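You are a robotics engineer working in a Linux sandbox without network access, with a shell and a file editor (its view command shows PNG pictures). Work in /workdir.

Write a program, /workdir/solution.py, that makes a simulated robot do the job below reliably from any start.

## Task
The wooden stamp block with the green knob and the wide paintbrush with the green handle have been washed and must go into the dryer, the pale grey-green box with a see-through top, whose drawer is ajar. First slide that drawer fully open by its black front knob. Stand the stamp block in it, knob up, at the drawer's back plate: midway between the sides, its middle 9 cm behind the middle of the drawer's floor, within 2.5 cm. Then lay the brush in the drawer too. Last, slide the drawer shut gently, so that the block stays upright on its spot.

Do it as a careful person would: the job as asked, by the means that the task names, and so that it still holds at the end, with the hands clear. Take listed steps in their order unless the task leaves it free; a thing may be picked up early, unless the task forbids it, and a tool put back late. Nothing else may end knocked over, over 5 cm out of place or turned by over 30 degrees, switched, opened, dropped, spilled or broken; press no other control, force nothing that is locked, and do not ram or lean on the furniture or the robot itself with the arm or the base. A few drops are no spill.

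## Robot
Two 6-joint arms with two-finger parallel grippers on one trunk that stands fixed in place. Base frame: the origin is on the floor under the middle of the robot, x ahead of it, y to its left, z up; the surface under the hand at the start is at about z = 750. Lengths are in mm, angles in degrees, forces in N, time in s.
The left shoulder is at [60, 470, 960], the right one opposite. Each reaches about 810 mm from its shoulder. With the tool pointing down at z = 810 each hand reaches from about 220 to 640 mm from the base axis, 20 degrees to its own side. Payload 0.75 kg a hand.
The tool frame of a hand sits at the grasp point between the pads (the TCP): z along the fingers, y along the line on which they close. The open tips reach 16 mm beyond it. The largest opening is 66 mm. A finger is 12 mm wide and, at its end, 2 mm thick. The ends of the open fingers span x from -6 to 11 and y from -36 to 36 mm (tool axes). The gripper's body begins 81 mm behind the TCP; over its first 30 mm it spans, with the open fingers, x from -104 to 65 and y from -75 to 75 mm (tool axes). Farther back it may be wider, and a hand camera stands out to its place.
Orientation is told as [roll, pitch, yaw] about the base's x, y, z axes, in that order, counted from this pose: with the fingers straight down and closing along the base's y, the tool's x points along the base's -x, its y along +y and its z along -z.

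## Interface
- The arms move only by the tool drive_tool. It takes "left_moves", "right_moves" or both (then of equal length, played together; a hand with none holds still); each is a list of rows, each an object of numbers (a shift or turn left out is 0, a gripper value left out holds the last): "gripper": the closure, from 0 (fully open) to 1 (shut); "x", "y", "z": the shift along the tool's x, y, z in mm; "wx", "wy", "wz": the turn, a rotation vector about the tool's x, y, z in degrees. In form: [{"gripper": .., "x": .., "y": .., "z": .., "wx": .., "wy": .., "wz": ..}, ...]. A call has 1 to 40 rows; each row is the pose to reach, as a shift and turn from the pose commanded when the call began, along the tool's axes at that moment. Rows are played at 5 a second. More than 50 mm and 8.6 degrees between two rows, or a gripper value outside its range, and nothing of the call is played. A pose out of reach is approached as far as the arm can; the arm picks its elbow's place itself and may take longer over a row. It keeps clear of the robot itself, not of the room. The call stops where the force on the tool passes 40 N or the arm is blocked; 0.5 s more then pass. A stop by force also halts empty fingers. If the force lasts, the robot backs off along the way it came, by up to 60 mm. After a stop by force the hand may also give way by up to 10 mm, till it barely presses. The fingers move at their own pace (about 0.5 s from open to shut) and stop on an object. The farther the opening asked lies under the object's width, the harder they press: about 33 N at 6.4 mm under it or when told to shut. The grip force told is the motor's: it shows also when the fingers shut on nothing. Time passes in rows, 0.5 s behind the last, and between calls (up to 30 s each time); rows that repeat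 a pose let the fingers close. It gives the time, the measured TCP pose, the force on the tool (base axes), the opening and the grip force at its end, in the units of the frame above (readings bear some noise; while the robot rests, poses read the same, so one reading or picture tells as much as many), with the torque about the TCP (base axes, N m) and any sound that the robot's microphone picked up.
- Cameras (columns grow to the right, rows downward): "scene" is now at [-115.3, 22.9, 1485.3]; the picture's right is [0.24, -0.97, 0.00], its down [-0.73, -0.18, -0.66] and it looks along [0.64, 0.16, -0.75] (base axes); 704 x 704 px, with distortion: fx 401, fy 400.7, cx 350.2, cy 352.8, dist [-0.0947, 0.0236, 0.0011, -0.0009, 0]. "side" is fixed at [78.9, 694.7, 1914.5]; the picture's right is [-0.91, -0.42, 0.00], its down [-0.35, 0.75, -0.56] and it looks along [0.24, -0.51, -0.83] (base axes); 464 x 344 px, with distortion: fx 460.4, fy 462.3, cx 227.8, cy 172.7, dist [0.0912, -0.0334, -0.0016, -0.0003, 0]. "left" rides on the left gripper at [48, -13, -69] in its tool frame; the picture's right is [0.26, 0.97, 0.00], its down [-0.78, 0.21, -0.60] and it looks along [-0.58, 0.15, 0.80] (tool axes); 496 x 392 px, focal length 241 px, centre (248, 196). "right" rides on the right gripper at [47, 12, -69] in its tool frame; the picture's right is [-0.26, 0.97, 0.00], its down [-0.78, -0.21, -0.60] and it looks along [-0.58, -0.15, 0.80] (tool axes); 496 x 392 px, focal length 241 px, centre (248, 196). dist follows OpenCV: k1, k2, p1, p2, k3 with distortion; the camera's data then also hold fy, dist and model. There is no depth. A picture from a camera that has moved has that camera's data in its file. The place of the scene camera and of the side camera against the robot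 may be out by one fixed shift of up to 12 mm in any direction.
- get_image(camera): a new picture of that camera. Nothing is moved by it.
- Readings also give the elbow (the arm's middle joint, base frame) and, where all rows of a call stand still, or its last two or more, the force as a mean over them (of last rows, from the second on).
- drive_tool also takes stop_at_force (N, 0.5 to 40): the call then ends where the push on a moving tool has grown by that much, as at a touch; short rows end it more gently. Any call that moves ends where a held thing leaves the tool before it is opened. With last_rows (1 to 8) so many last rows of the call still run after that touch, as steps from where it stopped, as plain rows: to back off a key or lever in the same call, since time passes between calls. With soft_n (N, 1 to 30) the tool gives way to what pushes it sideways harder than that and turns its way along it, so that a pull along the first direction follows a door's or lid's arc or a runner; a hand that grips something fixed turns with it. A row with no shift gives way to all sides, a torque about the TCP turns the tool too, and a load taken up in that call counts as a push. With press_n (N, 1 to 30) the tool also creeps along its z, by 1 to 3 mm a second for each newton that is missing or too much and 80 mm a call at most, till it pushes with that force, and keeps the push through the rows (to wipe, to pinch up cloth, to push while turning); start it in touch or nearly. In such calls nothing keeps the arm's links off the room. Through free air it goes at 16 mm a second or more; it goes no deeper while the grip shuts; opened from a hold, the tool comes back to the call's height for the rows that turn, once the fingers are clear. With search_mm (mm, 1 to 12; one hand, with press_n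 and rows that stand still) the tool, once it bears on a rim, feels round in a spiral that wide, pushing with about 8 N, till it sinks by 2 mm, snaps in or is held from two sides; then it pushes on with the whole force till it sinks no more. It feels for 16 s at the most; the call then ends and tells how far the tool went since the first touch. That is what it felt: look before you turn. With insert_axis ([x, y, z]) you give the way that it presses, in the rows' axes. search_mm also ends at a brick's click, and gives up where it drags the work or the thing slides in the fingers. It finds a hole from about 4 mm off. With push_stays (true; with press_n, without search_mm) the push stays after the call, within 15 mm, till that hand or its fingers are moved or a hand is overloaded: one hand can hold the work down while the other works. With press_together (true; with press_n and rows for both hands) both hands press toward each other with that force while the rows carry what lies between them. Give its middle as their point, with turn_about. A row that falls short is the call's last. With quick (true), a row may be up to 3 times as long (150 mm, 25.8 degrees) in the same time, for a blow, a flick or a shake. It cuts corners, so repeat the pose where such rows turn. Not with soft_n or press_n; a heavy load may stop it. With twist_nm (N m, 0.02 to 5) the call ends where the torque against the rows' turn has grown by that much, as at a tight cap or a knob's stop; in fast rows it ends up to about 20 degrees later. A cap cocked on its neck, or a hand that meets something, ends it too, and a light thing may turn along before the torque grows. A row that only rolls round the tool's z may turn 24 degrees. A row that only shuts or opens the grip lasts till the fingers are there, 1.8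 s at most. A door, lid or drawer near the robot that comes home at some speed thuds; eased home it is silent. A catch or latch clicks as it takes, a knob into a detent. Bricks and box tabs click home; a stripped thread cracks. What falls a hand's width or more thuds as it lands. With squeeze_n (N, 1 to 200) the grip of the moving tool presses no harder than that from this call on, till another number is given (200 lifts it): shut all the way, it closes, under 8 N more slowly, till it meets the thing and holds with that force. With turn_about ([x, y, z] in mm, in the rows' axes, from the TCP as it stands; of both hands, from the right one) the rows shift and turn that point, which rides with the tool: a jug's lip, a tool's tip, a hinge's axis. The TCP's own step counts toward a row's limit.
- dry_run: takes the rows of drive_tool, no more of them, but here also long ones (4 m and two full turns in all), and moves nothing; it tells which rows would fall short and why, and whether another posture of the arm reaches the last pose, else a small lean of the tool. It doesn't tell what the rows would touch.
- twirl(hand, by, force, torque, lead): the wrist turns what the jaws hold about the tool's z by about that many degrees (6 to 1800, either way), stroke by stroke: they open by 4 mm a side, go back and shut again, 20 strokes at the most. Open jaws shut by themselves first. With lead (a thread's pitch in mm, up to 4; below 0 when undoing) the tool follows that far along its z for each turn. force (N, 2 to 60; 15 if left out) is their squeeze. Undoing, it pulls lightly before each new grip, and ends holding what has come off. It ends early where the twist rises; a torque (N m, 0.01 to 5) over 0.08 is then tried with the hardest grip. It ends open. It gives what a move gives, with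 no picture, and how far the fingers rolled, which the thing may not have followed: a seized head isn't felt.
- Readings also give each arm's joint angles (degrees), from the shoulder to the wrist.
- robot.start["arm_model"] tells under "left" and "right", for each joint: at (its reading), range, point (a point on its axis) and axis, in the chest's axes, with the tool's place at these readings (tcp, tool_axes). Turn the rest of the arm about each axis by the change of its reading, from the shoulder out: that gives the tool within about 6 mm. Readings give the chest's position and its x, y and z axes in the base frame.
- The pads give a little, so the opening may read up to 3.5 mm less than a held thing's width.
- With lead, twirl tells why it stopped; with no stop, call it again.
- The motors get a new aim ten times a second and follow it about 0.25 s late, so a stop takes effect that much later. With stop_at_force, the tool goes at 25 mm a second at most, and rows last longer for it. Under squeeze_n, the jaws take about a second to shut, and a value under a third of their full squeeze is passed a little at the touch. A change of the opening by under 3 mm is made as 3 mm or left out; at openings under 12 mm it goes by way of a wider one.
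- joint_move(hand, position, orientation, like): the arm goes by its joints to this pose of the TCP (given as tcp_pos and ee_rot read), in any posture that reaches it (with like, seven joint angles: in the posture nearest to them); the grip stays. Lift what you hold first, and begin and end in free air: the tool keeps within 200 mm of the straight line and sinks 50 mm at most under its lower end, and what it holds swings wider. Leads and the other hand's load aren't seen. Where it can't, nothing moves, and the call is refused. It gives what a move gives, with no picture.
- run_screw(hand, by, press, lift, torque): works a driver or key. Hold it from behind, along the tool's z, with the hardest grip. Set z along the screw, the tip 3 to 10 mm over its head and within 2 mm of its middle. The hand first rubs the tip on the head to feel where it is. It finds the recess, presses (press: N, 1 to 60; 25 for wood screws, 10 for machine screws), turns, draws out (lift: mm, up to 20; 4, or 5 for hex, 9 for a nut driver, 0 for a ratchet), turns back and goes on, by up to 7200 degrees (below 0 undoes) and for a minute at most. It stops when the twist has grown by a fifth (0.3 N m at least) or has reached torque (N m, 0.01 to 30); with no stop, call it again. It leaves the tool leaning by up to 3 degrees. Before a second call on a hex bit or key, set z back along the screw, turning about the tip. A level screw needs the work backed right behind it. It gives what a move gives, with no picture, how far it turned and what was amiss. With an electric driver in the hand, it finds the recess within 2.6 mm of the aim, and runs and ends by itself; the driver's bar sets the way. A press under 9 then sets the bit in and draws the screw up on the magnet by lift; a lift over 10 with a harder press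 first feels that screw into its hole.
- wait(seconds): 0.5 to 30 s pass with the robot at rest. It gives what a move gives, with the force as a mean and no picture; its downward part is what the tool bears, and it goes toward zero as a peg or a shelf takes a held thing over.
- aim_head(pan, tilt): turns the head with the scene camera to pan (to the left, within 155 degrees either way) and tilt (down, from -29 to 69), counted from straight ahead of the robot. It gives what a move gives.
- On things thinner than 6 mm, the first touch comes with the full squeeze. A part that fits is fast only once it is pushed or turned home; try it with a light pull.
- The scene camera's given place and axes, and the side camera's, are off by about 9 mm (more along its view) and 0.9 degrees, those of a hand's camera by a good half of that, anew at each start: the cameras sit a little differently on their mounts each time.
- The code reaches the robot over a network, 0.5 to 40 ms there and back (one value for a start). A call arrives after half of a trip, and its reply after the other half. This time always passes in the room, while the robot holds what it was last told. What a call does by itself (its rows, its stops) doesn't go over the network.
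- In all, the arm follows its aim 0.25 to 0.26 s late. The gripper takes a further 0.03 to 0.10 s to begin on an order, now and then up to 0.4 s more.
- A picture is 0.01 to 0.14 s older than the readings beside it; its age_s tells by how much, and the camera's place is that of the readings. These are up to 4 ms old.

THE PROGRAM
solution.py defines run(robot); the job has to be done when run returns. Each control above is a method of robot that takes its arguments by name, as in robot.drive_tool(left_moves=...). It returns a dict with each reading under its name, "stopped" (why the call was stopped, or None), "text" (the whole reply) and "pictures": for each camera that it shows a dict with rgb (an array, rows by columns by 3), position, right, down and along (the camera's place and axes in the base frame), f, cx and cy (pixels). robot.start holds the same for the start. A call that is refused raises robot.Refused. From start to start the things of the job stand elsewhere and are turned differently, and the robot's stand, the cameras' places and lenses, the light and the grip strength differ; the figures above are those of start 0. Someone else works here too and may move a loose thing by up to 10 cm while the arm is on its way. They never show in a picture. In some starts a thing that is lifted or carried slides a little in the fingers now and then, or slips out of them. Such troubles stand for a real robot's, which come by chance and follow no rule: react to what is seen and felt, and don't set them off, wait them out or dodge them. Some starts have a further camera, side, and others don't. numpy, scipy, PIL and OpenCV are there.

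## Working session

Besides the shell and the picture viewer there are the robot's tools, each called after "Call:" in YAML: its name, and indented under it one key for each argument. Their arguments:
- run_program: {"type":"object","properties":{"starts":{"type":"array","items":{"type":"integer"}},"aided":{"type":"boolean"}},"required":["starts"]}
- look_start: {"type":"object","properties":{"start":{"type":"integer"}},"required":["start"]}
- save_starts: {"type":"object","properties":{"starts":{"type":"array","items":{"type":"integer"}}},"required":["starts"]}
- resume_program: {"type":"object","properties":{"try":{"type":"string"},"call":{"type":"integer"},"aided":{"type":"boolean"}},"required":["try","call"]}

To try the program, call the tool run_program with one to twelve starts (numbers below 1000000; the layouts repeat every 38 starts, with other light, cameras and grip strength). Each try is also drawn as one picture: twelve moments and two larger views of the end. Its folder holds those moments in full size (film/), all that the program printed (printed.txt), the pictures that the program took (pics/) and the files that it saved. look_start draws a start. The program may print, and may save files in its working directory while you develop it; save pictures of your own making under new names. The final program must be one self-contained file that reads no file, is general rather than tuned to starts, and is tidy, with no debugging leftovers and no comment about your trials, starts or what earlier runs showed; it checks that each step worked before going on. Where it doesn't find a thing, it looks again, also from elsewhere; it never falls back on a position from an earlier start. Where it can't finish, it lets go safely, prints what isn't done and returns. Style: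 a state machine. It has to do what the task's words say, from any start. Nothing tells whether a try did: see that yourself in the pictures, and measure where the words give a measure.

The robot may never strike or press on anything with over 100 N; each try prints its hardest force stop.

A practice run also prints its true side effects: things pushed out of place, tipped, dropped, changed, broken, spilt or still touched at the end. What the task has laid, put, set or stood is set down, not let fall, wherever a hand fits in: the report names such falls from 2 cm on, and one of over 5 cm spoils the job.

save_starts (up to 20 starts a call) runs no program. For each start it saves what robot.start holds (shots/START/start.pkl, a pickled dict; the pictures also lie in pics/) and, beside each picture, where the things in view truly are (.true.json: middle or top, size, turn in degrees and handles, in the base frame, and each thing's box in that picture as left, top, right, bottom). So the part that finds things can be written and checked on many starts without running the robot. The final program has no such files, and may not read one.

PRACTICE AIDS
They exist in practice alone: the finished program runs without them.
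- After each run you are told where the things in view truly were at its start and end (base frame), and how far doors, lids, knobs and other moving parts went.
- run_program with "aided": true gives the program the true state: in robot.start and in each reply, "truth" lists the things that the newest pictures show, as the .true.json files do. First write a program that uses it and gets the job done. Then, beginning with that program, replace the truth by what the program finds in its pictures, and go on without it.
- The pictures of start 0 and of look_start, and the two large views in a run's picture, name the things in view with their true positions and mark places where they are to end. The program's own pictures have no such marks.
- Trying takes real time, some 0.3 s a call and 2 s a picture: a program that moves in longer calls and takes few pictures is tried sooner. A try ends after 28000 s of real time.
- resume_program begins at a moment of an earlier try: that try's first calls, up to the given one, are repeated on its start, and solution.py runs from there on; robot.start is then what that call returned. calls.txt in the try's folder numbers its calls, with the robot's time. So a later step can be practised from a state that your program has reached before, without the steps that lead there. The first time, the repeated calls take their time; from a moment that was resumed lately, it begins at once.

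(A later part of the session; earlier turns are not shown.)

```bash
cd /workdir; cat src/g_plan.py
```

```text
# ---------------------------------------------------------------- planning

STAMP_AIM = 85.0   # behind the floor's middle: the block keeps a little off the back plate
FREE_DESK = np.array([(-430, -420), (-140, 115)])   # in the dryer's frame: where to put things by


class Planner:
    """Chooses the hands' holds, and the places to which things are taken."""

    def __init__(self, bench):
        self.bench = bench
        self.failed = []   # poses of a hand at which taking or putting a thing did not work

    def goals(self, shape):
        """The thing's poses in the open drawer, as (cost, pose)."""
        tray = self.bench.tray(DRAWER_TRAVEL)
        if shape is STAMP:
            return [(abs(skew) / 5, tray @ shift(STAMP_AIM - abs(skew) / 2)
                     @ turn("z", yaw + skew) @ STAMP.rests[0])
                    for yaw in (0, 180) for skew in (0, -12, 12)]
        stamp, goals = tray @ shift(STAMP_AIM) @ STAMP.rests[0], []
        boxes = (fixed_boxes(self.bench.dryer, DRAWER_TRAVEL)
                 + [(stamp, *box) for box in STAMP.boxes])
        for along, across, yaw in itertools.product((-40, -15, 0), (0, -45, 45), range(0, 360, 15)):
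            pose = tray @ shift(along, across) @ turn("z", yaw) @ shift(16) @ BRUSH.rests[0]
            room = clearance(apply(pose, BRUSH.points), boxes)
            if room > 14:
                goals.append((max(0, 28 - room) ** 2 / 50, pose))
        return goals

    def free_spots(self, shape, rest):
        """Poses on bare desk, as (cost, pose), that are out of the way of everything."""
        bench, (low, high), spots = self.bench, FREE_DESK, []
        bench.park()
        view, boxes = bench.look(), bench.boxes(shape)
        red, green, blue = np.moveaxis(view.smooth + 6, 2, 0)
        odd = ((blue > 0.55 * red) | (green > 0.8 * red)) & (view.smooth.max(2) > 75)
        odd = cv2.morphologyEx(odd.astype(np.uint8), cv2.MORPH_OPEN, np.ones((7, 7)))
        around = np.array([(x, y, DESK_Z) for x in (-20, 20) for y in (-20, 20)])
        for along, across, yaw in itertools.product(*map(range, low, high, (30, 30)),
                                                    range(0, 180 if standing(rest) else 360, 30)):
            pose = bench.dryer @ shift(along, across) @ turn("z", yaw) @ rest
            points = apply(pose, shape.points)
            flat = bench.local(points)[:, :2]
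            edge = min((flat - low).min(), (high - flat).min())
            if edge < 0 or bench.over_tray(pose[:3, 3]) or bench.in_drawers_way(shape, pose, 25):
                continue
            room = min(clearance(points, boxes), points[:, 0].min() - DECK_FRONT)
            near = view.project(points[:, None] * (1, 1, 0) + around)
            if room > 25 and not sample(odd, near).any():
                spots.append((max(0, 60 - room) / 20 + max(0, 30 - edge) / 20, pose))
        return spots

    def site_cost(self, arm, shape, hand, step, boxes):
        """The cost of taking or putting a thing with the hand there, with the ways in and out."""
        fallen = shape is STAMP and not standing(self.bench.poses[shape])
        cost = hand_cost(arm, hand, shape.width + JAW_MARGIN, boxes,
                         LOW_HEADROOM if fallen else HEADROOM)
        if cost < np.inf:
            cost += (strain(arm, hand @ shift(z=-STAND_OFF))
                     + hand_cost(arm, shift(*step) @ raised(hand, HOVER), shape.width, boxes)) / 3
            cost += 4 * sum(np.linalg.norm(gap(hand, other)) < 22 for other in self.failed)
        return cost

    def picks(self, arm, shape, count):
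        """The cheapest ways to pick a thing up where it lies, as (cost, grasp)."""
        pose, boxes = self.bench.poses[shape], self.bench.boxes(shape)
        step, level = way_out(shape, pose, boxes), self.bench.level_at(pose[:3, 3])
        return cheapest(((cost + self.site_cost(arm, shape, pose @ grasp, step, boxes), grasp)
                         for cost, grasp in grasps(shape, pose, level)), count)

    def best_move(self, arm, shape, picks, goals, boxes):
        """The cheapest (cost, Move) from the ways to pick a thing up and the goals."""
        rough = []
        for pick_cost, grasp in picks if goals else []:
            carried = as_carried(shape, grasp, goals[0][1])
            for index, (goal_cost, goal) in enumerate([] if carried is None else goals):
                cost, hand = pick_cost + goal_cost, goal @ carried
                rough.append((cost + strain(arm, hand), cost, grasp, index, hand))
        best, steps = (np.inf, None), {}
        for least, cost, grasp, index, hand in cheapest(rough, 2000):
            if least >= best[0]:
                break
            if index not in steps:
                steps[index] = way_out(shape, goals[index][1], boxes)
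            cost += self.site_cost(arm, shape, hand, steps[index], boxes)
            if cost < best[0]:
                best = cost, Move(arm, shape, grasp, goals[index][1])
        return best

    def direct(self, shape):
        """The cheapest (cost, Move) into the drawer."""
        arm = self.bench.main
        picks = self.picks(arm, shape, 300 if shape is STAMP else 30)
        return self.best_move(arm, shape, picks, self.goals(shape), self.bench.boxes(shape))

    def aside(self, shape):
        """The cheapest (cost, Move) to a free spot, counting the way on from there.

        A fallen stamp may be stood there, or be laid there so that it is easier to stand.
        """
        bench, goals, plans = self.bench, self.goals(shape), []
        later, lies = bench.boxes(shape, DRAWER_TRAVEL), shape.rest_of(bench.poses[shape])
        for rest in shape.rests:
            if rest is not lies and not standing(rest):
                continue
            holds = cheapest(grasps(shape, rest, 0), 400 if shape is STAMP else 30)
            onward = cheapest(((self.best_move(bench.main, shape, [hold], goals, later)[0], hold[1])
                               for hold in holds), 10 if rest is shape.rests[0] else 30)
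            spots = cheapest(((self.best_move(bench.main, shape, onward, [spot], later)[0], spot[1])
                              for spot in self.free_spots(shape, rest)), 400)
            for arm in bench.arms.values():
                picks = self.picks(arm, shape, 16 if rest is lies else 300)
                cost, move = self.best_move(arm, shape, picks, spots, bench.boxes(shape))
                plans.append((cost + 2 * (arm is not bench.main), move))
        return min(plans, key=lambda plan: plan[0])

    def stowing(self, shape):
        """Straight into the drawer if that is easy enough, else by way of a free spot."""
        cost, move = self.direct(shape)
        if cost > 9:
            aside_cost, aside = self.aside(shape)
            return aside if aside_cost + 5 < cost else move
        return move

    def cramped(self, shape):
        """Whether a thing on the desk lies too near the open drawer to be picked up."""
        return (self.bench.in_drawers_way(shape, self.bench.poses[shape], 25)
                and all(cost > 40 for cost, _ in self.picks(self.bench.main, shape, 1)))

    def knob_hold(self, opening):
        """The hand's pose on the knob, in the knob's frame, that serves up to that opening."""
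        bench, options = self.bench, []
        things = [(pose, *box) for shape, pose in bench.poses.items()
                  if not bench.over_tray(pose[:3, 3]) for box in shape.boxes]
        for lean, roll in itertools.product(range(15, 60, 5), range(-50, 51, 10)):
            hold = turn("x", roll) @ hand_pose((0, 0, 0), 0, lean) @ shift(-PAD_MIDDLE, 0, -2)
            cost = ((lean - 28) / 15) ** 2 + (roll / 25) ** 2
            for place in np.linspace(bench.opening, opening, 3):
                pose, boxes = bench.on_knob(place) @ hold, fixed_boxes(bench.dryer, place) + things
                cost += (hand_cost(bench.main, pose, DRAWER_KNOB.width + JAW_MARGIN, boxes)
                         + strain(bench.main, pose @ shift(z=-STAND_OFF)) / 3)
            options.append((cost, hold))
        if not cheapest(options):
            raise Setback("the hand cannot work the drawer's knob")
        return cheapest(options)[0][1]
```

```bash
cd /workdir; cat src/h_job.py
```

```text
# ---------------------------------------------------------------- the job

class State(enum.Enum):
    FIND_DRYER = "find the dryer"
    CLEAR_WAY = "clear the drawer's way"
    OPEN_DRAWER = "slide the drawer open"
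    STAND_STAMP = "stand the stamp at the back plate"
    LAY_BRUSH = "lay the brush in the drawer"
    SHUT_DRAWER = "slide the drawer shut"
    CHECK_STAMP = "see that the stamp still stands"
    WITHDRAW = "take the hands clear"
    PICK_UP = "pick a thing up"
    SET_DOWN = "set a thing down"
    RECOVER = "get clear after a setback"
    GIVE_UP = "let go"
    END = "end"


STEPS = list(State)[:list(State).index(State.WITHDRAW) + 1]
MOST_VISITS, MOST_REPEATS = 20, 5   # of one state, and of one and the same setback


class Job:
    """The state machine. Each state has a method of its name, which gives the next state.

    The task's steps look first and act on what they see, so they can be entered again and
    again: picking up, setting down and recovering all lead back to the step in hand.
    """

    def __init__(self, robot):
        self.robot, self.bench = robot, Bench(robot)
        self.planner = Planner(self.bench)
        self.step, self.visits, self.troubles = State.FIND_DRYER, Counter(), Counter()
        self.move = None        # the Move that is to be made next
        self.pull_hold = None   # how the knob was held to open the drawer
        self.open_at = None     # the opening seen with the drawer at its stop
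        self.stowed = set()     # things that have been seen in their places
        self.astray = set()     # things that slipped out or lie cramped, till set down anew

    def run(self):
        state = self.step
        while state is not State.END:
            self.visits[state] += 1
            if state in STEPS:
                self.step = state
            if self.visits[state] > MOST_VISITS or MOST_REPEATS in self.troubles.values():
                state = State.GIVE_UP
            try:
                state = getattr(self, state.name.lower())()
            except (Setback, self.robot.Refused) as trouble:
                print(f"Could not {state.value}: {trouble}")
                self.troubles[str(trouble)] += 1
                if isinstance(trouble, DryerLost):
                    self.step = State.FIND_DRYER
                state = State.END if state is State.GIVE_UP else State.RECOVER

    # ---- the task's steps

    def find_dryer(self):
        bench = self.bench
        bench.park()
        bench.forget()
        sighting = next(filter(None, map(search_dryer, bench.head_views())), None)
        if not sighting:
            raise Setback("the head does not see it")
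        bench.survey.add(sighting)
        bench.opening = sighting.opening
        bench.main = min(bench.arms.values(),
                         key=lambda arm: np.linalg.norm(arm.shoulder - bench.dryer[:3, 3]))
        sighting.view.pose = bench.survey.camera(sighting.view)
        for shape in (STAMP, BRUSH):
            for grade, pose in bench.sightings(sighting.view, shape)[:1]:
                if grade > FAINT_GRADE:
                    bench.poses[shape] = pose
        return State.CLEAR_WAY

    def clear_way(self):
        bench = self.bench
        for shape in (BRUSH, STAMP):
            margin = 50 if shape in self.astray else 8
            if shape not in self.stowed and bench.in_drawers_way(shape, bench.find(shape), margin):
                return self.send_for(shape, self.planner.aside(shape)[1])
        return State.OPEN_DRAWER

    def open_drawer(self):
        self.pull_hold = self.planner.knob_hold(DRAWER_TRAVEL)
        stopped = self.slide_drawer(DRAWER_TRAVEL, self.pull_hold)
        if self.bench.opening < DRAWER_TRAVEL - (10 if stopped else 3):
            raise Setback(f"it stands only {self.bench.opening:.0f} mm open")
        self.open_at = self.bench.opening
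        return State.STAND_STAMP

    def stand_stamp(self):
        return self.stow(STAMP) or State.LAY_BRUSH

    def lay_brush(self):
        return self.stow(BRUSH) or State.SHUT_DRAWER

    def shut_drawer(self):
        bench = self.bench
        if bench.opening > self.open_at - 10 and not bench.in_place(STAMP, bench.find(STAMP)):
            return State.STAND_STAMP
        stopped = self.slide_drawer(0, self.planner.knob_hold(0))
        if bench.opening > (6 if stopped and self.visits[State.SHUT_DRAWER] > 1 else 3):
            raise Setback(f"it still stands {bench.opening:.0f} mm open")
        return State.CHECK_STAMP

    def check_stamp(self):
        bench = self.bench
        for view in bench.tour(apply(bench.poses[STAMP], STAMP.points), 3):
            pose = spot_under_lid(view, bench.poses[STAMP])
            if pose is not None and bench.in_place(STAMP, pose, STAMP_LIMIT):
                print("Done: the stamp stands on its spot and the brush lies in the shut drawer.")
                return State.WITHDRAW
        if self.visits[State.CHECK_STAMP] < 2:
            return State.CLEAR_WAY
        print("Not checked: the drawer is shut, but its lid does not show the stamp standing.")
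        return State.WITHDRAW

    def withdraw(self):
        self.bench.park()
        return State.END

    def stow(self, shape):
        """Sends for a thing unless it is seen in its place, in the fully open drawer."""
        bench = self.bench
        bench.face_knob(self.pull_hold)
        if bench.opening < self.open_at - 5:
            return State.CLEAR_WAY
        if bench.in_place(shape, bench.find(shape)) and shape not in self.astray:
            self.stowed.add(shape)
            return None
        self.stowed.discard(shape)
        if self.planner.cramped(shape):
            self.astray.add(shape)
            self.slide_drawer(DRAWER_TRAVEL / 2, self.pull_hold)
            return State.CLEAR_WAY
        return self.send_for(shape, self.planner.stowing(shape))

    def send_for(self, shape, move):
        if not move:
            raise Setback(f"no hand can take the {shape.name} where it lies")
        self.move = move
        return State.PICK_UP

    def slide_drawer(self, opening, hold):
        """Slides the drawer by its knob to that opening; tells whether an end was felt."""
        bench, arm = self.bench, self.bench.main
        bench.face_knob(hold)
        way, hand = 1 if opening == DRAWER_TRAVEL else -1, bench.on_knob(bench.opening) @ hold
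        arm.grip(DRAWER_KNOB.width + JAW_MARGIN)
        arm.line(hand @ shift(z=-LAST_LOOK), 16)
        arm.line(hand, 8)
        arm.settle(hand)
        arm.grip(0, 4)
        if not arm.holds(DRAWER_KNOB):
            raise Setback(f"the jaws are {arm.width:.0f} mm apart, so they missed the knob")
        hold = inverse(bench.on_knob(bench.opening)) @ arm.pose
        try:
            for short, pace in ((20, 10), (3, 3)):
                if way * (opening - bench.opening) > short + 5:
                    arm.line(bench.on_knob(opening - way * short) @ hold, pace)
            stopped = arm.feel(-way * bench.dryer[:3, 0], 12.5)
        finally:
            bench.shift_drawer(KNOB[0] - bench.local((arm.pose @ inverse(hold))[:3, 3])[0])
        arm.relax()
        arm.grip(DRAWER_KNOB.width + JAW_MARGIN)
        arm.back_off()
        bench.measure_opening()
        return stopped

    # ---- moving a thing

    def pick_up(self):
        bench, move = self.bench, self.move
        arm, shape = move.arm, move.shape
        bench.take_turn(arm)
        self.planner.failed.append(bench.poses[shape] @ move.grasp)
        bench.travel(arm, bench.poses[shape] @ move.grasp @ shift(z=-STAND_OFF))
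        arm.line(bench.confirm(arm, shape) @ move.grasp @ shift(z=-LAST_LOOK), 12)
        pose = bench.confirm(arm, shape)
        hand, step = pose @ move.grasp, way_out(shape, pose, bench.boxes(shape))
        arm.grip(shape.width + JAW_MARGIN)
        if standing(pose):
            arm.line(hand, 8)
            arm.settle(hand)
        else:
            arm.line(raised(hand, 18), 8)
            if arm.touch_down(hand) > 14:
                raise Setback(f"the fingers do not get down beside the {shape.name}")
            arm.grip(shape.width + 5)
            arm.feel(-UP, 10)
            arm.relax()
        reached = arm.pose
        arm.grip(0, 4)
        if not arm.holds(shape):
            raise Setback(f"the jaws are {arm.width:.0f} mm apart, so they missed the {shape.name}")
        self.planner.failed.pop()
        if standing(pose):
            centring = shift(y=apply(inverse(reached), pose[:3, 3])[1])
            move.grasp = inverse(pose) @ reached @ centring
        move.grasp, bench.held = as_carried(shape, move.grasp, move.goal), move
        move.origin = reached @ inverse(move.grasp)
        del bench.poses[shape]
        if step.any():
            arm.line(shift(*step) @ raised(reached, 4), 6)
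        arm.line(shift(*step) @ raised(reached, HOVER), 14)
        return State.SET_DOWN

    def set_down(self):
        bench, move = self.bench, self.move
        arm, shape, hand = move.arm, move.shape, move.goal @ move.grasp
        beside = shift(*way_out(shape, move.goal, bench.boxes())) @ hand
        bench.carry(arm, raised(beside, HOVER))
        if not arm.holds(shape):
            raise Setback(f"the {shape.name} has slipped out")
        arm.line(raised(beside, 24), 12)
        arm.settle(raised(beside, 24))
        arm.line(raised(hand, 14), 5)
        arm.touch_down(hand)
        arm.grip(shape.width + JAW_MARGIN, 4)
        bench.held, bench.poses[shape] = None, move.goal
        self.astray.discard(shape)
        arm.back_off()
        return self.step

    # ---- when a step has failed

    def recover(self):
        bench, move = self.bench, self.bench.held
        if move and move.arm.holds(move.shape):
            if not move.undone:
                self.planner.failed.append(move.goal @ move.grasp)
                move.goal, move.undone = move.origin, True
            return State.SET_DOWN
        if move:
            under = (move.arm.pose @ inverse(move.grasp))[:3, 3]
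            bench.poses[move.shape] = shift(*under[:2], bench.level_at(under)) @ move.shape.rests[0]
            bench.held = None
            self.astray.add(move.shape)
        self.let_go()
        return self.step

    def let_go(self):
        """Opens the hands, first by a little, and draws back those that are down at work."""
        for arm in self.bench.arms.values():
            if arm.width < FULL_OPENING - 4:
                arm.grip(np.clip(arm.width + 12, 34, 46))
            if arm.pose[2, 3] < DESK_Z + HOUSING_TOP + 10:
                arm.back_off()
            elif arm.width < FULL_OPENING - 4:
                arm.grip(FULL_OPENING)

    def give_up(self):
        print("Not done: " + "; ".join(step.value for step in STEPS[STEPS.index(self.step):]) + ".")
        move = self.bench.held
        if move and move.arm.holds(move.shape):
            move.arm.line(raised(move.arm.pose, -10), 5)
            move.arm.feel(-UP, move.arm.pose[2, 3] - DESK_Z)
            move.arm.relax()
        self.bench.held = None
        self.let_go()
        self.bench.park()
        return State.END


def run(robot):
    Job(robot).run()
```

```bash
cd /workdir; cat src/e_room.py; cat dev/sim.py
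```

```text
# ---------------------------------------------------------------- room to move in

DECK_FRONT, DECK_TOP = 180.0, 834.0
DECK_MARGIN = 8.0         # the robot keeps its hands off itself
SHOULDER_BOX = (-55, -55, -130), (55, 55, 40)
TRAY_FLOOR, TRAY_RIM, TRAY_HALF, TRAY_MIDDLE, TRAY_BACK = 17.0, 27.0, 122.0, 107.0, 213.0
CEILING = 94.0
CLUTTER_HEIGHT = 50.0     # only fingers at work come nearer to the desk
HEADROOM, LOW_HEADROOM = 40.0, 17.0   # under the hand's body; the low one for a fallen stamp
LAST_LOOK = 38.0
HOVER = 70.0
TRAVEL_ROOM, CARRY_ROOM = 30.0, 22.0
PAD_MIDDLE = 3.4
JAW_MARGIN = 20.0
MOST_LEAN = 55.0          # of a hand that stands the stamp
MOST_TIP = 20.0, 36.0     # from which the stamp rights itself, over a long and a short edge
HAND_BODY = np.vstack([box_points(low, high, 26) for low, high in (
    ((-104, -75, -111), (65, 75, -81)),     # gripper
    ((35, -35, -90), (65, 35, -55)),        # camera
    ((-50, -50, -235), (50, 50, -111)))])   # wrist


@functools.cache
def hand_points(width):
    return np.vstack([finger_edges(width, np.arange(0, 98, 6)).reshape(-1, 3), HAND_BODY])


def clearance(points, boxes):
    """How far the nearest point lies outside the boxes, each (frame, low, high)."""
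    least = np.inf
    for frame, low, high in boxes:
        local = apply(inverse(frame), points)
        outside = np.maximum(low - local, local - high)
        least = min(least, (np.linalg.norm(np.maximum(outside, 0), axis=1)
                            + np.minimum(outside.max(1), 0)).min())
    return least


def opaque_boxes(dryer, opening):
    """What can stand between a camera and a thing: the robot's deck, the drawer's front plate
    and the rim of the housing's window."""
    return [(np.eye(4), (-300, -900, DESK_Z - 50), (DECK_FRONT, 900, DECK_TOP)),
            (dryer, (PLATE_FRONT - opening, -PLATE_HALF, 0),
             (PLATE_BACK - opening, PLATE_HALF, PLATE_TOP)),
            (dryer, (0, -HOUSING_HALF, CEILING), (WINDOW_FRONT, HOUSING_HALF, HOUSING_TOP))]


def fixed_boxes(dryer, opening):
    """The robot's deck, the dryer with its drawer, and all that lies behind its window."""
    front, back = PLATE_BACK - opening, TRAY_BACK - DRAWER_TRAVEL
    (_, *deck), plate, _ = opaque_boxes(dryer, opening)
    return [
        (shift(DECK_MARGIN, 0, DECK_MARGIN), *deck), plate,
        (dryer, (0, -HOUSING_HALF, CEILING), (HOUSING_DEPTH, HOUSING_HALF, HOUSING_TOP)),
        (dryer, (back, -HOUSING_HALF, 0), (HOUSING_DEPTH, HOUSING_HALF, CEILING)),
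        (dryer, (WINDOW_BACK, -2000, 0), (2000, 2000, 2000)),
        (dryer, (front, TRAY_HALF, 0), (1, PLATE_HALF, TRAY_RIM)),
        (dryer, (front, -PLATE_HALF, 0), (1, -TRAY_HALF, TRAY_RIM))]


def strain(arm, pose):
    """A cost for nearing full stretch, a joint's end or an earlier stop; inf out of reach."""
    span = np.linalg.norm(apply(pose, (0, 0, -WRIST_TO_TCP)) - arm.shoulder)
    spare = arm.spare(pose) if span < 585 else 0
    if spare < 2:
        return np.inf
    stops = sum(np.abs(arm.joints_for(pose) - joints).max() < 10 for joints in arm.barred)
    return max(0, span - 530) ** 2 / 300 + max(0, 14 - spare) ** 2 / 20 + 10 * stops


def hand_cost(arm, pose, width, boxes, headroom=HEADROOM):
    """The strain, and a cost for coming near to anything; inf for a clash."""
    cost = strain(arm, pose)
    if cost == np.inf:
        return cost
    room = min(clearance(apply(pose, hand_points(width)), boxes),
               apply(pose, HAND_BODY)[:, 2].min() - DESK_Z - headroom)
    return cost + max(0, 13 - room) ** 2 / 15 + 8 * max(0, 4 - room) if room > -4 else np.inf


def cheapest(options, count=1):
    """Of tuples that begin with a cost, the cheapest possible ones."""
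    return sorted((option for option in options if option[0] < np.inf), key=lambda o: o[0])[:count]


def aimed(arm, target, distance, yaw, lean, spin=0.0):
    """The hand's pose whose camera sees the target from that far, just past the fingertips."""
    pose = hand_pose((0, 0, 0), yaw, lean) @ turn("z", spin)
    seen = apply(pose @ arm.mount, unit(np.array([0, -0.36, 1])) * distance)
    return shift(*(target - seen)) @ pose


def grasps(shape, pose, level):
    """Ways to hold a thing at rest on that level, as (cost, hand's pose in the thing's frame)."""
    yaws, places = heading(pose[:3, 2]) + np.array([0, 180]), [0]
    if standing(pose):
        yaws, leans = heading(pose[:3, 0]) + np.arange(0, 360, 15), range(0, 51, 10)
        styles = [(0, -5)] + [(tilt, 4) for tilt in (0, -15, 15, -30, 30)]
    elif shape is STAMP:
        leans, styles = range(-35, 36, 5), [(tilt, 4) for tilt in (0, -15, 15, -30, 30)]
    else:
        leans, styles = range(-30, 41, 10), [(tilt, 4) for tilt in (0, -15, 15, -28, 28)]
        places = (0, 25, -30, -55)
    tips = finger_edges(shape.width + JAW_MARGIN * (shape is STAMP), [0]).reshape(-1, 3)
    for yaw, lean, (tilt, depth), place in itertools.product(yaws, leans, styles, places):
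        hand = (shift(*apply(pose, (0, 0, place))) @ turn("z", yaw) @ turn("x", tilt)
                @ hand_pose((0, 0, 0), 0, lean) @ shift(-PAD_MIDDLE, 0, depth))
        too_low = max(0, level + 0.5 - apply(hand, tips)[:, 2].min())
        cost = (lean / 30) ** 2 + (tilt / (12 if shape is STAMP else 7)) ** 2 + (place / 16) ** 2
        yield cost + (4 - depth) / 2, inverse(pose) @ hand @ shift(z=too_low / hand[2, 2])


def as_carried(shape, grasp, goal):
    """The grasp as it counts for setting down; None if it does not serve.

    The brush's round handle may have rolled. A fallen stamp is put on an edge of its block,
    so nearly upright that it tips onto its face when let go.
    """
    if shape is BRUSH:
        return turn("z", -wrap(heading(grasp[:3, 1]) - 90, 180)) @ grasp
    fingers = grasp[:3, 2]
    side = np.abs(fingers[:2]).argmax()
    tip = np.degrees(np.arctan2(abs(fingers[side]), -fingers[2])) - MOST_LEAN
    if tip <= 0 or not standing(goal):
        return grasp
    way = np.sign(fingers[side]) * np.eye(3)[side]
    edge = shift(*way * STAMP.boxes[0][1] - UP * STAMP_GRIP_HEIGHT)
    tipped = edge @ nudge([0, 0, 0, *np.cross(UP, way) * tip]) @ inverse(edge) @ grasp
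    return tipped if tip < MOST_TIP[side] else None


def way_out(shape, pose, boxes):
    """The least level shift after which a thing can be lifted straight up."""
    column = np.vstack([apply(raised(pose, z), shape.points) for z in np.linspace(15, HOVER, 5)])
    for distance in (0, 15, 30, 45, 60):
        steps = [turn("z", way)[:3, 0] * distance for way in range(0, 360 if distance else 1, 15)]
        step = max(steps, key=lambda step: clearance(column + step, boxes))
        if clearance(column + step, boxes) > 10:
            return step
    return np.zeros(3)


@dataclass
class Move:
    """A thing's way from where it lies to a goal."""
    arm: Arm
    shape: Shape
    grasp: np.ndarray
    goal: np.ndarray
    origin: np.ndarray = None
    undone: bool = False   # the goal has become the origin
"""sim.py SEED layouts...: kinematic run of the whole state machine with oracle perception"""
from lib import *
import time,traceback
W=types.SimpleNamespace()
BLANK=np.zeros((392,496,3),np.uint8)
class Rob(FakeRobot):
    def get_image(s,camera):
        if camera=='scene': return dict(pictures={camera:s.start['pictures']['scene']})
        return dict(pictures={camera:dict(s.start['pictures'][camera],rgb=BLANK)})
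    def aim_head(s,**k): pass
def true_hand(a): return a.forward(a.read+W.off[a.side])
def note(k,v,lo=True):
    if k not in W.stats or v<W.stats[k][0]: W.stats[k]=(v,W.job.cur)
def follow(a,path):
    for j in path:
        a.read=np.array(j)-a.offsets; h=true_hand(a); pts=apply(h,hand_points(round(a.width)))
        if W.held and W.held[0] is a:
            if W.held[1]=='knob':
                new=np.clip(KNOB[0]-apply(inverse(W.D),(h@W.held[2])[:3,3])[0],0,205)
                for sh in W.P:
                    q=apply(inverse(W.D),W.P[sh][:3,3])
                    if abs(q[1])<134 and q[0]>-W.open: W.P[sh]=shift(*W.D[:3,0]*(W.open-new))@W.P[sh]
                W.open=new
            else: W.P[W.held[1]]=h@W.held[2]; pts=np.vstack([pts,apply(W.P[W.held[1]],W.held[1].points)])
        note('base',np.linalg.norm(pts-a.shoulder,axis=1).min())
        note('lim',min((a.read-[-175,-104,2,-175,-105,-175]).min(),([175,70,178,175,126,175]-a.read).min()))
        note('wrist',abs(a.read[4]))
        note('deck',clearance(pts,opaque_boxes(W.D,W.open)[:1]))
        note('dryer',clearance(pts,fixed_boxes(W.D,W.open)[1:4]))
        note('clutter',clearance(pts,W.clutter))
        o=[x for x in W.job.bench.arms.values() if x is not a][0]; q=apply(true_hand(o),HAND_BODY)
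        note('other',np.linalg.norm(pts[::5,None]-q[::5],axis=2).min())
        for sh in W.P:
            if not(W.held and W.held[1] is sh) and not(W.job.cur in('pick_up','set_down','recover') and W.job.move.shape is sh):
                note('things',clearance(pts,[(W.P[sh],*b) for b in sh.boxes]))
    a.aim=a.read
def grip(a,w,rows=3):
    h=true_hand(a)
    if W.held and W.held[0] is a and w>a.width:
        sh=W.held[1]; W.held=None
        if sh!='knob':
            p=W.P[sh]; q=apply(inverse(W.D),p[:3,3]); lv=W.D[2,3]+17*(abs(q[1])<134 and q[0]>-W.open)
            W.P[sh]=shift(*p[:2,3],lv)@turn('z',heading(p[:3,0] if sh is STAMP else p[:3,2]))@sh.rests[0]
    a.width=w
    if w==0:
        k=W.D@shift(*KNOB)@shift(-W.open)
        for sh,p,wd in [('knob',k,21)]+[(sh,W.P[sh],sh.width-2) for sh in W.P]:
            q=apply(inverse(p),h[:3,3])
            if np.hypot(*q[:2])<18 and abs(q[2])<(70 if sh is BRUSH else 18): W.held=(a,sh,inverse(h)@p); a.width=wd
def feel(a,way,d):
    if abs(way[2])<.5 : follow(a,[a.posture(shift(*way*4)@a.pose)])
    elif d>12: follow(a,[a.posture(shift(*way*5)@a.pose)])
    return True
Arm.follow=follow; Arm.grip=grip; Arm.feel=feel; Arm.relax=Arm.renew_aim=lambda a:None
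def cam(v): return v.arm.forward(v.read+W.off[v.arm.side])@v.arm.mount if v.arm else v.told@W.head
def sighting(v,*a): return Sighting(v,inverse(W.D)@cam(v),W.open,np.diag([.5,.5,.5,4,4,4]),80,80,1)
S.search_dryer=S.sight_dryer=sighting; S.fit_mount=lambda vs:vs[0].arm.mount
def shown(v,pts):
    c=cam(v); return (v.shows(v.project(pts,c))&(apply(inverse(c),pts)[:,2]>0)).mean()
def spot_things(v,sh,b,expected=()):
    if W.shove and W.shove[0] is sh and W.job.cur=='pick_up':
        W.shove[1]-=1
        if W.shove[1]<0:
            W.shove=None
            for _ in range(100):
                p=shift(*turn('z',W.rng.uniform(0,360))[:3,0]*W.rng.uniform(30,100))@W.P[sh]@(turn('z',W.rng.uniform(-20,20)) if sh is STAMP else turn('x',W.rng.uniform(-20,20)))
                pts=apply(p,sh.points); q=apply(inverse(W.D),pts)
                bx=fixed_boxes(W.D,W.open)+W.clutter+[(W.P[o],*x) for o in W.P if o is not sh for x in o.boxes]+[(W.D,(-W.open-30,-135,0),(0,135,100))]
                if clearance(pts,bx)>10 and q[:,1].max()<140 and q[:,0].min()>-450: W.P[sh]=p; W.log.append('shove %s %s'%(sh.name,np.r_[apply(inverse(W.D),p[:3,3])[:2],heading(p[:3,2])-heading(W.D[:3,0])].round())); break
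    f=shown(v,apply(W.P[sh],sh.ring_points.reshape(-1,3)))
    p=v.pose@inverse(cam(v))@W.P[sh]; p=shift(*p[:2,3],b.level_at(p[:3,3]))@turn('z',heading(p[:3,0] if sh is STAMP else p[:3,2]))@sh.rests[0]
    return [(0.9,p)] if f>.45 else []
S.spot_things=spot_things
S.spot_knob=lambda v,d: KNOB-(W.open,0,0) if shown(v,apply(W.D,[KNOB-(W.open,0,0)]))>.5 else None
S.spot_under_lid=lambda v,p:p
S.print=lambda *a: W.log.append(str(a[0])[:90])
for st in State:
    if st is not State.END:
        def w(f,n):
            def g(j): j.cur=n; return f(j)
            return g
        setattr(Job,st.name.lower(),w(getattr(Job,st.name.lower()),st.name.lower()))
def one(s,seed):
    rng=W.rng=np.random.default_rng(seed*100+s); st=load(s); T=truth(s); W.D=true_dryer(T); W.open=50.; W.held=None; W.stats={}; W.log=[]
    c=T['rubber stamp']; d=T['wide brush']
    W.P={STAMP:shift(*c['centre'][:2],750)@turn('z',c['yaw']+90)@STAMP.rests[0],BRUSH:shift(*d['centre'][:2],750)@turn('z',d['yaw'])@shift(16)@BRUSH.rests[0]}
    W.clutter=[(W.D@shift(u,v),(-r,-r,0),(r,r,h)) for u,v,r,h in((-105,-205,30,42),(-5,-200,30,42),(45,-300,45,185))]
    W.off={k:rng.normal(size=6)*[.6,.4,.4,2.5,1.8,2.5] for k in('left','right')}; W.head=nudge(rng.normal(size=6)*[7,7,7,.5,.5,.5])
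    W.shove=[(STAMP,BRUSH)[rng.integers(2)],rng.integers(2)] if rng.random()<.8 else None
    W.job=Job(Rob(st)); t=time.time()
    try: W.job.run()
    except Exception: W.log.append(traceback.format_exc()[-500:])
    q=apply(inverse(W.D),W.P[STAMP][:3,3]); ok=W.open<3 and np.hypot(q[0]-197,q[1])<25
    lim=dict(base=80,lim=3,wrist=5,deck=6,dryer=2,clutter=10,other=60,things=8)
    bad={k:(round(v[0]),v[1]) for k,v in W.stats.items() if v[0]<lim[k]}
    log=[l for l in W.log if not l.startswith('Done') and 'has moved' not in l and 'no longer' not in l]
    print(s,seed,'ok' if ok else 'FAIL',bad or '',log if (bad or not ok or len(log)>1) else '',flush=True)
if __name__=='__main__':
    for seed in map(int,sys.argv[1].split(',')):
        for s in map(int,sys.argv[2:]) if len(sys.argv)>2 else range(38): one(s,seed)
```

```bash
cd /workdir; cat src/d_things.py; cat dev/ed.py dev/st.sh dev/tr.sh dev/trace.py
```

```text
# ---------------------------------------------------------------- the stamp and the brush
# A thing's frame lies where it is gripped, with z along its green part.

@dataclass(eq=False)
class Shape:
    name: str
    rings: tuple   # the green part as (z, radius)
    boxes: tuple   # the whole thing as (low, high), its block or ferrule first
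    rests: tuple   # its poses at rest on a level at the origin, the proper one first
    width: float   # where it is gripped
    swing: float   # how far it may turn between the fingers on the way

    def __post_init__(self):
        around = np.radians(np.arange(0, 360, 18))
        self.ring_points = np.array([[(r * np.cos(a), r * np.sin(a), z) for a in around]
                                     for z, r in self.rings])
        self.points = np.vstack([box_points(low, high, 15) for low, high in self.boxes])

    def rest_of(self, pose):
        return max(self.rests, key=lambda rest: abs(rest[2, :3] @ pose[2, :3]))


def box_points(low, high, step):
    axes = [np.linspace(a, b, 2 + int((b - a) / step)) for a, b in zip(low, high)]
    points = np.array(list(itertools.product(*axes)))
    return points[((points == low) | (points == high)).any(1)]


STAMP_GRIP_HEIGHT = 55.5
STAMP = Shape("stamp", rings=((-36.5, 7.3), (-21.5, 6.2), (0, 13), (11, 8.3)),
              boxes=(((-14, -30, -STAMP_GRIP_HEIGHT), (14, 30, -36.5)),
                     ((-11, -11, -36.5), (11, 11, 10.5))),
              rests=(shift(z=STAMP_GRIP_HEIGHT), shift(z=12.5) @ turn("y", 92.4),
                     shift(z=11.3) @ turn("y", 116) @ turn("z", 90)), width=25, swing=20)
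BRUSH = Shape("brush", rings=((-108, 3), (-45, 4.9), (8, 6), (35, 5)),
              boxes=(((-4.5, -4.5, 36), (4.5, 4.5, 56)), ((-5, -5, -108), (5, 5, 76))),
              rests=(shift(z=5.8) @ turn("y", 88.6),), width=12, swing=45)
DRAWER_KNOB = Shape("drawer's knob", rings=((-17, 5.5), (-7, 4.7), (-5.5, 8.5), (-2.5, 12),
                                            (2, 12), (5.5, 9.5)),
                    boxes=(((-12, -12, -17), (12, 12, 6)),), rests=(), width=24, swing=0)
FAINT_STEP = 0.025   # the least step, in the logarithm of a colour, that counts as an edge


def green_mask(view):
    """Plainly green pixels, with the dark ones that adjoin them: rims, necks and specks."""
    colours = view.smooth + 6
    greys = colours[np.ptp(colours, axis=2) < 0.22 * colours.max(2)]
    red, green, blue = np.moveaxis(colours / np.median(greys / greys[:, :1], axis=0), 2, 0)
    ground = cv2.morphologyEx(cv2.medianBlur(view.rgb[..., 0], 5), cv2.MORPH_CLOSE,
                              np.ones((61, 61)))
    dark = (red < 0.67 * ground) & (green > 0.72 * red) & (green > 1.07 * blue)
    plain = (green > 1.08 * red) & (green > 0.57 * (red + blue)) & (red < 110)
    faint = dark & (green > 0.545 * (red + blue))
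    mask = binary_dilation((plain if view.arm else plain | faint) & (view.clear > 0),
                           iterations=14 if view.arm else 6, mask=dark & (view.clear > 0))
    mask = cv2.morphologyEx(mask.astype(np.uint8), cv2.MORPH_CLOSE, np.ones((5, 5)))
    return binary_fill_holes(mask) * view.clear


def greenness(view):
    red, green, _ = np.moveaxis(np.log(view.rgb + np.float32(12)), 2, 0)
    return 0.8 * green - red


def silhouette(view, shape, pose):
    """The green part drawn into a window of the picture: the window and its cover, 0 to 1."""
    pixels = view.project(apply(pose, shape.ring_points))
    size = np.array(view.clear.shape[::-1])
    low = np.clip(pixels.min((0, 1)) - 7, 0, size - 1).astype(int)
    high = np.clip(pixels.max((0, 1)) + 8, low + 1, size).astype(int)
    cover = np.zeros((high - low)[::-1] * 2, np.uint8)
    for pair in zip(pixels, pixels[1:]):
        corners = ((np.vstack(pair) - low + 0.25) * 32).astype(np.int32)
        cv2.fillConvexPoly(cover, cv2.convexHull(corners), 255, cv2.LINE_AA, 4)
    cover = cv2.resize(cover, tuple((high - low).tolist()), interpolation=cv2.INTER_AREA)
    return np.s_[low[1]:high[1], low[0]:high[0]], cover / 255


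def best_cover(view, worth, shape, pose_of, steps, start=0.0):
    """The x for which the rings at pose_of(x) cover the most worth."""
    def loss(x):
        window, cover = silhouette(view, shape, pose_of(x))
        return -(cover * worth[window]).sum()

    simplex = start + np.vstack([np.zeros(len(steps)), np.diag(steps)])
    return minimize(loss, simplex[0], method="Nelder-Mead",
                    options={"initial_simplex": simplex, "xatol": 0.2, "fatol": 1}).x


def outline_worth(view, image, blur):
    """Summed over a patch: the length of its outline along which the image rises inward."""
    image = cv2.GaussianBlur(image, (0, 0), blur)
    slopes = np.array(np.gradient(image))
    inward = slopes / np.sqrt((slopes ** 2).sum(0) + (FAINT_STEP / blur) ** 2) * view.clear
    return -np.gradient(inward[0], axis=0) - np.gradient(inward[1], axis=1)


class Fitter:
    """Fits shapes to the patches of a mask, then to the edges of an image that is high on them."""

    def __init__(self, view, mask, image):
        self.view, self.mask = view, mask
        self.area = (2.0 * mask - 1) * view.clear
        self.coarse, self.fine = (outline_worth(view, image, blur) for blur in (3.0, 1.0))

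    def fit(self, shape, pose_of, steps):
        """The best pose_of(x), and the share of its outline that the picture bears out."""
        view, steps = self.view, np.array(steps, float)
        x = best_cover(view, self.area + 6 * self.coarse, shape, pose_of, steps)
        pose = pose_of(best_cover(view, self.fine + self.area / 20, shape, pose_of, steps / 4, x))
        window, cover = silhouette(view, shape, pose)
        if view.shows(view.project(apply(pose, shape.ring_points))).mean() < 0.45:
            return pose, 0.0
        length = (np.hypot(*np.gradient(cover)) * view.clear[window]).sum()
        filled = (cover * self.mask[window]).sum() / ((cover * view.clear[window]).sum() + 1)
        return pose, (cover * self.fine[window]).sum() / (length + 1) * min(1, filled / 0.4)


def standing(pose):
    return pose[2, 2] > 0.9


def alike(pose, other, slack=8.0):
    """Whether two sightings put a thing in the same place."""
    x, y, z = apply(inverse(pose), other[:3, 3])
    return np.hypot(x, y) < slack and abs(z) < slack + 7 and pose[:3, 2] @ other[:3, 2] > 0.985


def rough_poses(view, mask, shape, bench):
    """Poses at rest in the work area that put a thing's green part on a patch of the mask."""
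    count, labels = cv2.connectedComponents(cv2.dilate(mask, np.ones((5, 5))))
    for label, rest in itertools.product(range(1, count), shape.rests):
        pixels = np.argwhere((labels == label) & (mask > 0))[:, ::-1]
        middle = apply(rest, shape.ring_points.mean((0, 1)))
        place = view.on_level(pixels.mean(0), DESK_Z + middle[2])[0]
        if len(pixels) < 15 or not bench.in_work_area(place):
            continue
        level = bench.level_at(place)
        points = view.on_level(pixels, level + middle[2])[:, :2]
        spread, axes = np.linalg.eigh(np.cov(points.T))
        if 0.05 < np.sqrt(spread[1]) / np.ptp(shape.ring_points[..., 2]) < 1.5:
            for yaw in heading(axes[:, 1]) + np.array([0] if standing(rest) else [0, 180]):
                yield shift(*points.mean(0), level) @ turn("z", yaw) @ shift(-middle[0]) @ rest


def colour_change(view, corners, hidden):
    """The mean change of colour across a box's outline; middling if little of it shows."""
    outline = cv2.convexHull(view.project(corners).astype(np.float32))[:, 0]
    sides = np.roll(outline, -1, 0) - outline
    pixels = outline + sides * np.linspace(0.1, 0.9, 12)[:, None, None]
    across = 2.5 * unit(sides)[:, ::-1] * (-1, 1)
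    red, green, blue = (np.log((sample(colour, pixels + across) + 15)
                               / (sample(colour, pixels - across) + 15))
                        for colour in np.moveaxis(view.smooth, 2, 0))
    lengths = np.linalg.norm(sides, axis=1)
    weights = lengths * view.shows(pixels) * (sample(hidden, pixels) == 0)
    change, doubt = np.abs(blue - red) + 0.3 * np.abs(green), lengths.sum() + 1
    return ((change * weights).sum() + 0.2 * doubt) / (weights.sum() + doubt)


def spot_things(view, shape, bench, expected=()):
    """All poses that a picture suggests for a thing, as (grade, pose), the best first.

    The green part gives the place; the block or the ferrule gives the turn and bears it out.
    """
    fitter, found = Fitter(view, green_mask(view), greenness(view)), []
    corners, hidden = box_points(*shape.boxes[0], np.inf), cv2.dilate(fitter.mask, np.ones((9, 9)))
    for start in [*rough_poses(view, fitter.mask, shape, bench), *expected]:
        pivot = (shift(*apply(start, shape.ring_points.mean((0, 1))))
                 @ turn("z", heading(start[:3, 2])))
        rest = inverse(pivot) @ start
        pose, grade = fitter.fit(
            shape, lambda x: pivot @ shift(*x[:2]) @ turn("z", x[2:].sum()) @ rest,
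            (5, 5) if standing(start) else (8, 3, 4))
        poses = [pose @ turn("z", yaw) for yaw in np.arange(0, 180 if standing(pose) else 1, 1.5)]
        changes = [colour_change(view, apply(pose, corners), hidden) for pose in poses]
        grade += 0.05 * standing(pose) - 0.25 * max(0, 1 - max(changes) / 0.35)
        found.append((grade, poses[np.argmax(changes)]))
    return sorted(found, key=lambda entry: -entry[0])


def spot_under_lid(view, near):
    """The standing stamp's pose, if any, by its outline alone: the lid pales its green."""
    pose, grade = Fitter(view, view.clear, greenness(view)).fit(
        STAMP, lambda x: shift(*x) @ near, (5, 5))
    return pose if grade > 0.37 else None


def spot_knob(view, dryer):
    """Where the drawer's knob is, in the dryer's frame; None if the picture does not show it."""
    brightness = view.smooth.max(2)
    ground = cv2.morphologyEx(brightness, cv2.MORPH_CLOSE, np.ones((71, 71)))
    mask = (brightness < 0.55 * ground) & (view.smooth[..., 2] > 0.7 * view.smooth[..., 0])
    mask = binary_fill_holes(mask & (view.clear > green_mask(view)))
    openings = np.arange(-5, DRAWER_TRAVEL + 8, 4)

    def pose_of(opening, aside=0.0):
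        return dryer @ shift(*KNOB) @ shift(-opening, aside) @ turn("y", -90)

    def covered(opening):
        window, cover = silhouette(view, DRAWER_KNOB, pose_of(opening))
        return (cover * (2.0 * mask[window] - 1) * view.clear[window]).sum()

    start = max(openings, key=covered)
    pose, grade = Fitter(view, mask, -np.log(brightness + 12)).fit(
        DRAWER_KNOB, lambda x: pose_of(start + x[0], x[1]), (3, 3))
    return apply(inverse(dryer), pose[:3, 3]) if grade > 0.42 else None
def edit(p,pairs):
    p='/workdir/src/'+p; s=open(p).read()
    for a,b in pairs:
        if isinstance(a,tuple):
            i=s.index(a[0]); j=s.index(a[1],i) if a[1] else len(s); s=s[:i]+b+s[j:]
        else:
            assert s.count(a)==1,(p,a,s.count(a)); s=s.replace(a,b)
    open(p,'w').write(s)
#!/bin/bash
for r in /workdir/runs/$1*; do echo -n "$(basename $r): "; grep -E "touched|PRINT|felt" $r/trace.txt | awk '{ if ($4=="touched") printf " %s%s", substr($3,1,1), $5; else if ($4=="felt") {if ($5!="True") printf " nofeel(%s)", $3} else if ($5=="Could") printf " X" } END {print ""}'; done
#!/bin/bash
# tr.sh RUN [from call] [to call]: short trace; with a range, the full one
if [ -z "$2" ]; then grep -E "PRINT|opening|spot|direct|aside|calibrated|heard|Trace|Error|held" /workdir/runs/$1/trace.txt | cut -c1-170
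else awk -v a=$2 -v b=$3 '{n=substr($2,2)+0; if(n>=a&&n<=b)print}' /workdir/runs/$1/trace.txt | cut -c1-${4:-260}; fi
import pickle, time as _time, traceback
LOG, TRACE, CUR = [], [], dict(state="", reply={}, n=0)
np.set_printoptions(precision=1, suppress=True, linewidth=200)


def trace(*a):
    TRACE.append("%6.1f c%-3d %-11s " % (CUR["reply"].get("time", 0), CUR["n"], CUR["state"]) + " ".join(str(x) for x in a))


class Proxy:
    def __init__(s, r): s.r = r; s.start = r.start; s.Refused = r.Refused
    def __getattr__(s, k):
        f = getattr(s.r, k)
        def g(**kw):
            CUR["n"] += 1
            rep = f(**kw)
            CUR["reply"] = {**CUR["reply"], **rep}
            if k == "drive_tool":
                h = "left" if "left_moves" in kw else "right"
                rows = kw[h + "_moves"]
                extra = {a: b for a, b in rep.items() if not a.startswith(("left_", "right_", "chest", "head")) and a not in ("time", "text", "pictures", "truth", "stops so far") and not a.startswith("stopped in") and "joints allow" not in a and b}
                trace(" ", h[0], len(rows), "g%.2f" % rows[-1]["gripper"] if "gripper" in rows[-1] else "", np.array(rep[h + "_tcp_pos"]), "F", np.array(rep[h + "_ft_force"]), "w", rep[h + "_width"], rep[h + "_grip_force"], extra or "")
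            elif k != "get_image":
                trace(" ", k, rep["stopped"] or "")
            return rep
        return g


def _wrap(cls, name, before=None, after=None):
    f = getattr(cls, name)
    def g(self, *a, **k):
        if before: before(self, *a, **k)
        t = _time.process_time()
        r = f(self, *a, **k)
        if after: after(self, r, _time.process_time() - t, *a, **k)
        return r
    setattr(cls, name, g)


def _state(n):
    def b(self): CUR["state"] = n; trace("ENTER")
    return b


for _s in State:
    if _s is not State.END: _wrap(Job, _s.name.lower(), _state(_s.name))


def _looked(self, v, dt, arm=None):
    LOG.append(dict(view=v, tag="%d %s" % (len(LOG), CUR["state"]), truth=CUR["reply"].get("truth"), opening=self.opening, pic=CUR["reply"]["pictures"][arm.side if arm else "scene"],
                    held=self.held and (self.held.shape.name, self.held.grasp.copy()), poses={k.name: p.copy() for k, p in self.poses.items()}, hand=arm and arm.pose, dryer=self.dryer, pose0=v.pose.copy()))
    trace("look", len(LOG) - 1, arm.side if arm else "scene")


def _d(b, p):
    q = inverse(b.dryer) @ p
    return "%s up%.2f hx%.0f hz%.0f" % (q[:3, 3], q[2, 2], heading(q[:3, 0]), heading(q[:3, 2]))


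_wrap(Bench, "look", after=_looked)
_wrap(Bench, "spot", after=lambda b, r, dt, v, sh, e: trace("spot", sh.name, r and _d(b, b.poses[sh]), r and b.poses[sh][:3, 3]))
_wrap(Bench, "sightings", after=lambda b, r, dt, v, sh, *e: trace("   grades", [round(float(g), 2) for g, p in r[:4]]))
_wrap(Bench, "shift_drawer", after=lambda b, r, dt, o: trace("opening %.1f" % o))
_wrap(Planner, "direct", after=lambda b, r, dt, sh: trace("direct %.1f %.0fs" % (r[0], dt), r[1] and _d(b.bench, r[1].goal)))
_wrap(Planner, "aside", after=lambda b, r, dt, sh: trace("aside %.1f %.0fs" % (r[0], dt), r[1] and (r[1].arm.side, _d(b.bench, r[1].goal))))
_wrap(Bench, "calibrate", after=lambda b, r, dt, arm: trace("calibrated", arm.offsets, "opening %.1f" % b.opening, b.dryer[:3, 3], "%.1f" % heading(b.dryer[:3, 0])))
_wrap(Arm, "line", after=lambda a, r, dt, t, *x: trace("   line err", a.pose[:3, 3] - t[:3, 3], gap(t, a.pose)[3:]))
def _peek(a, *x):
    b = CUR["job"].bench
    if b.held: b.look(a)
_wrap(Job, "set_down", before=lambda j: _peek(j.move.arm))
_wrap(Arm, "touch_down", after=lambda a, r, dt, t: (_peek(a), trace("touched %.1f" % (a.pose[2, 3] - t[2, 3]))))
_wrap(Bench, "carry", after=lambda b, r, dt, a, *x: (trace("carried peak %.0f" % max(a.forward(j + a.offsets)[2, 3] - 750 for j in MOVES[-1]["path"])), _peek(a)))
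_sk = spot_knob
def spot_knob(v, d):
    r = _sk(v, d); trace("   knob", r); return r
_wrap(Arm, "feel", after=lambda a, r, dt, w, d: trace("felt", r))
_sl = spot_under_lid
def spot_under_lid(v, p):
    r = _sl(v, p); trace("spot lid", r is not None and (r - p)[:3, 3]); return r
MOVES = []
_wrap(Arm, "follow", before=lambda a, path: MOVES.append(dict(side=a.side, state=CUR["state"], read0=a.read.copy(), aim0=a.aim.copy(), path=np.array(path) - a.offsets, width=a.width)),
      after=lambda a, r, dt, path: MOVES[-1].update(read=a.read.copy(), aim=a.aim.copy()))
_print = print


def print(*a):
    trace("PRINT", *a); _print(*[str(x)[:150] for x in a])


def run(robot):
    job = CUR["job"] = Job(Proxy(robot))
    try:
        job.run()
    except Exception:
        TRACE.append(traceback.format_exc()); _print(traceback.format_exc()[-600:])
    sv, out = job.bench.survey, []
    for e in LOG:
        v = e.pop("view")
        out.append(dict(e, side=v.arm and v.arm.side, read=getattr(v, "read", None), width=getattr(v, "width", None), mount=v.arm and v.arm.mount, pose=sv.camera(v)))
    pickle.dump(dict(views=out, moves=MOVES, values=sv.values, dryer=sv.dryer()), open("log.pkl", "wb"))
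    open("trace.txt", "w").write("\n".join(TRACE) + "\n")
```

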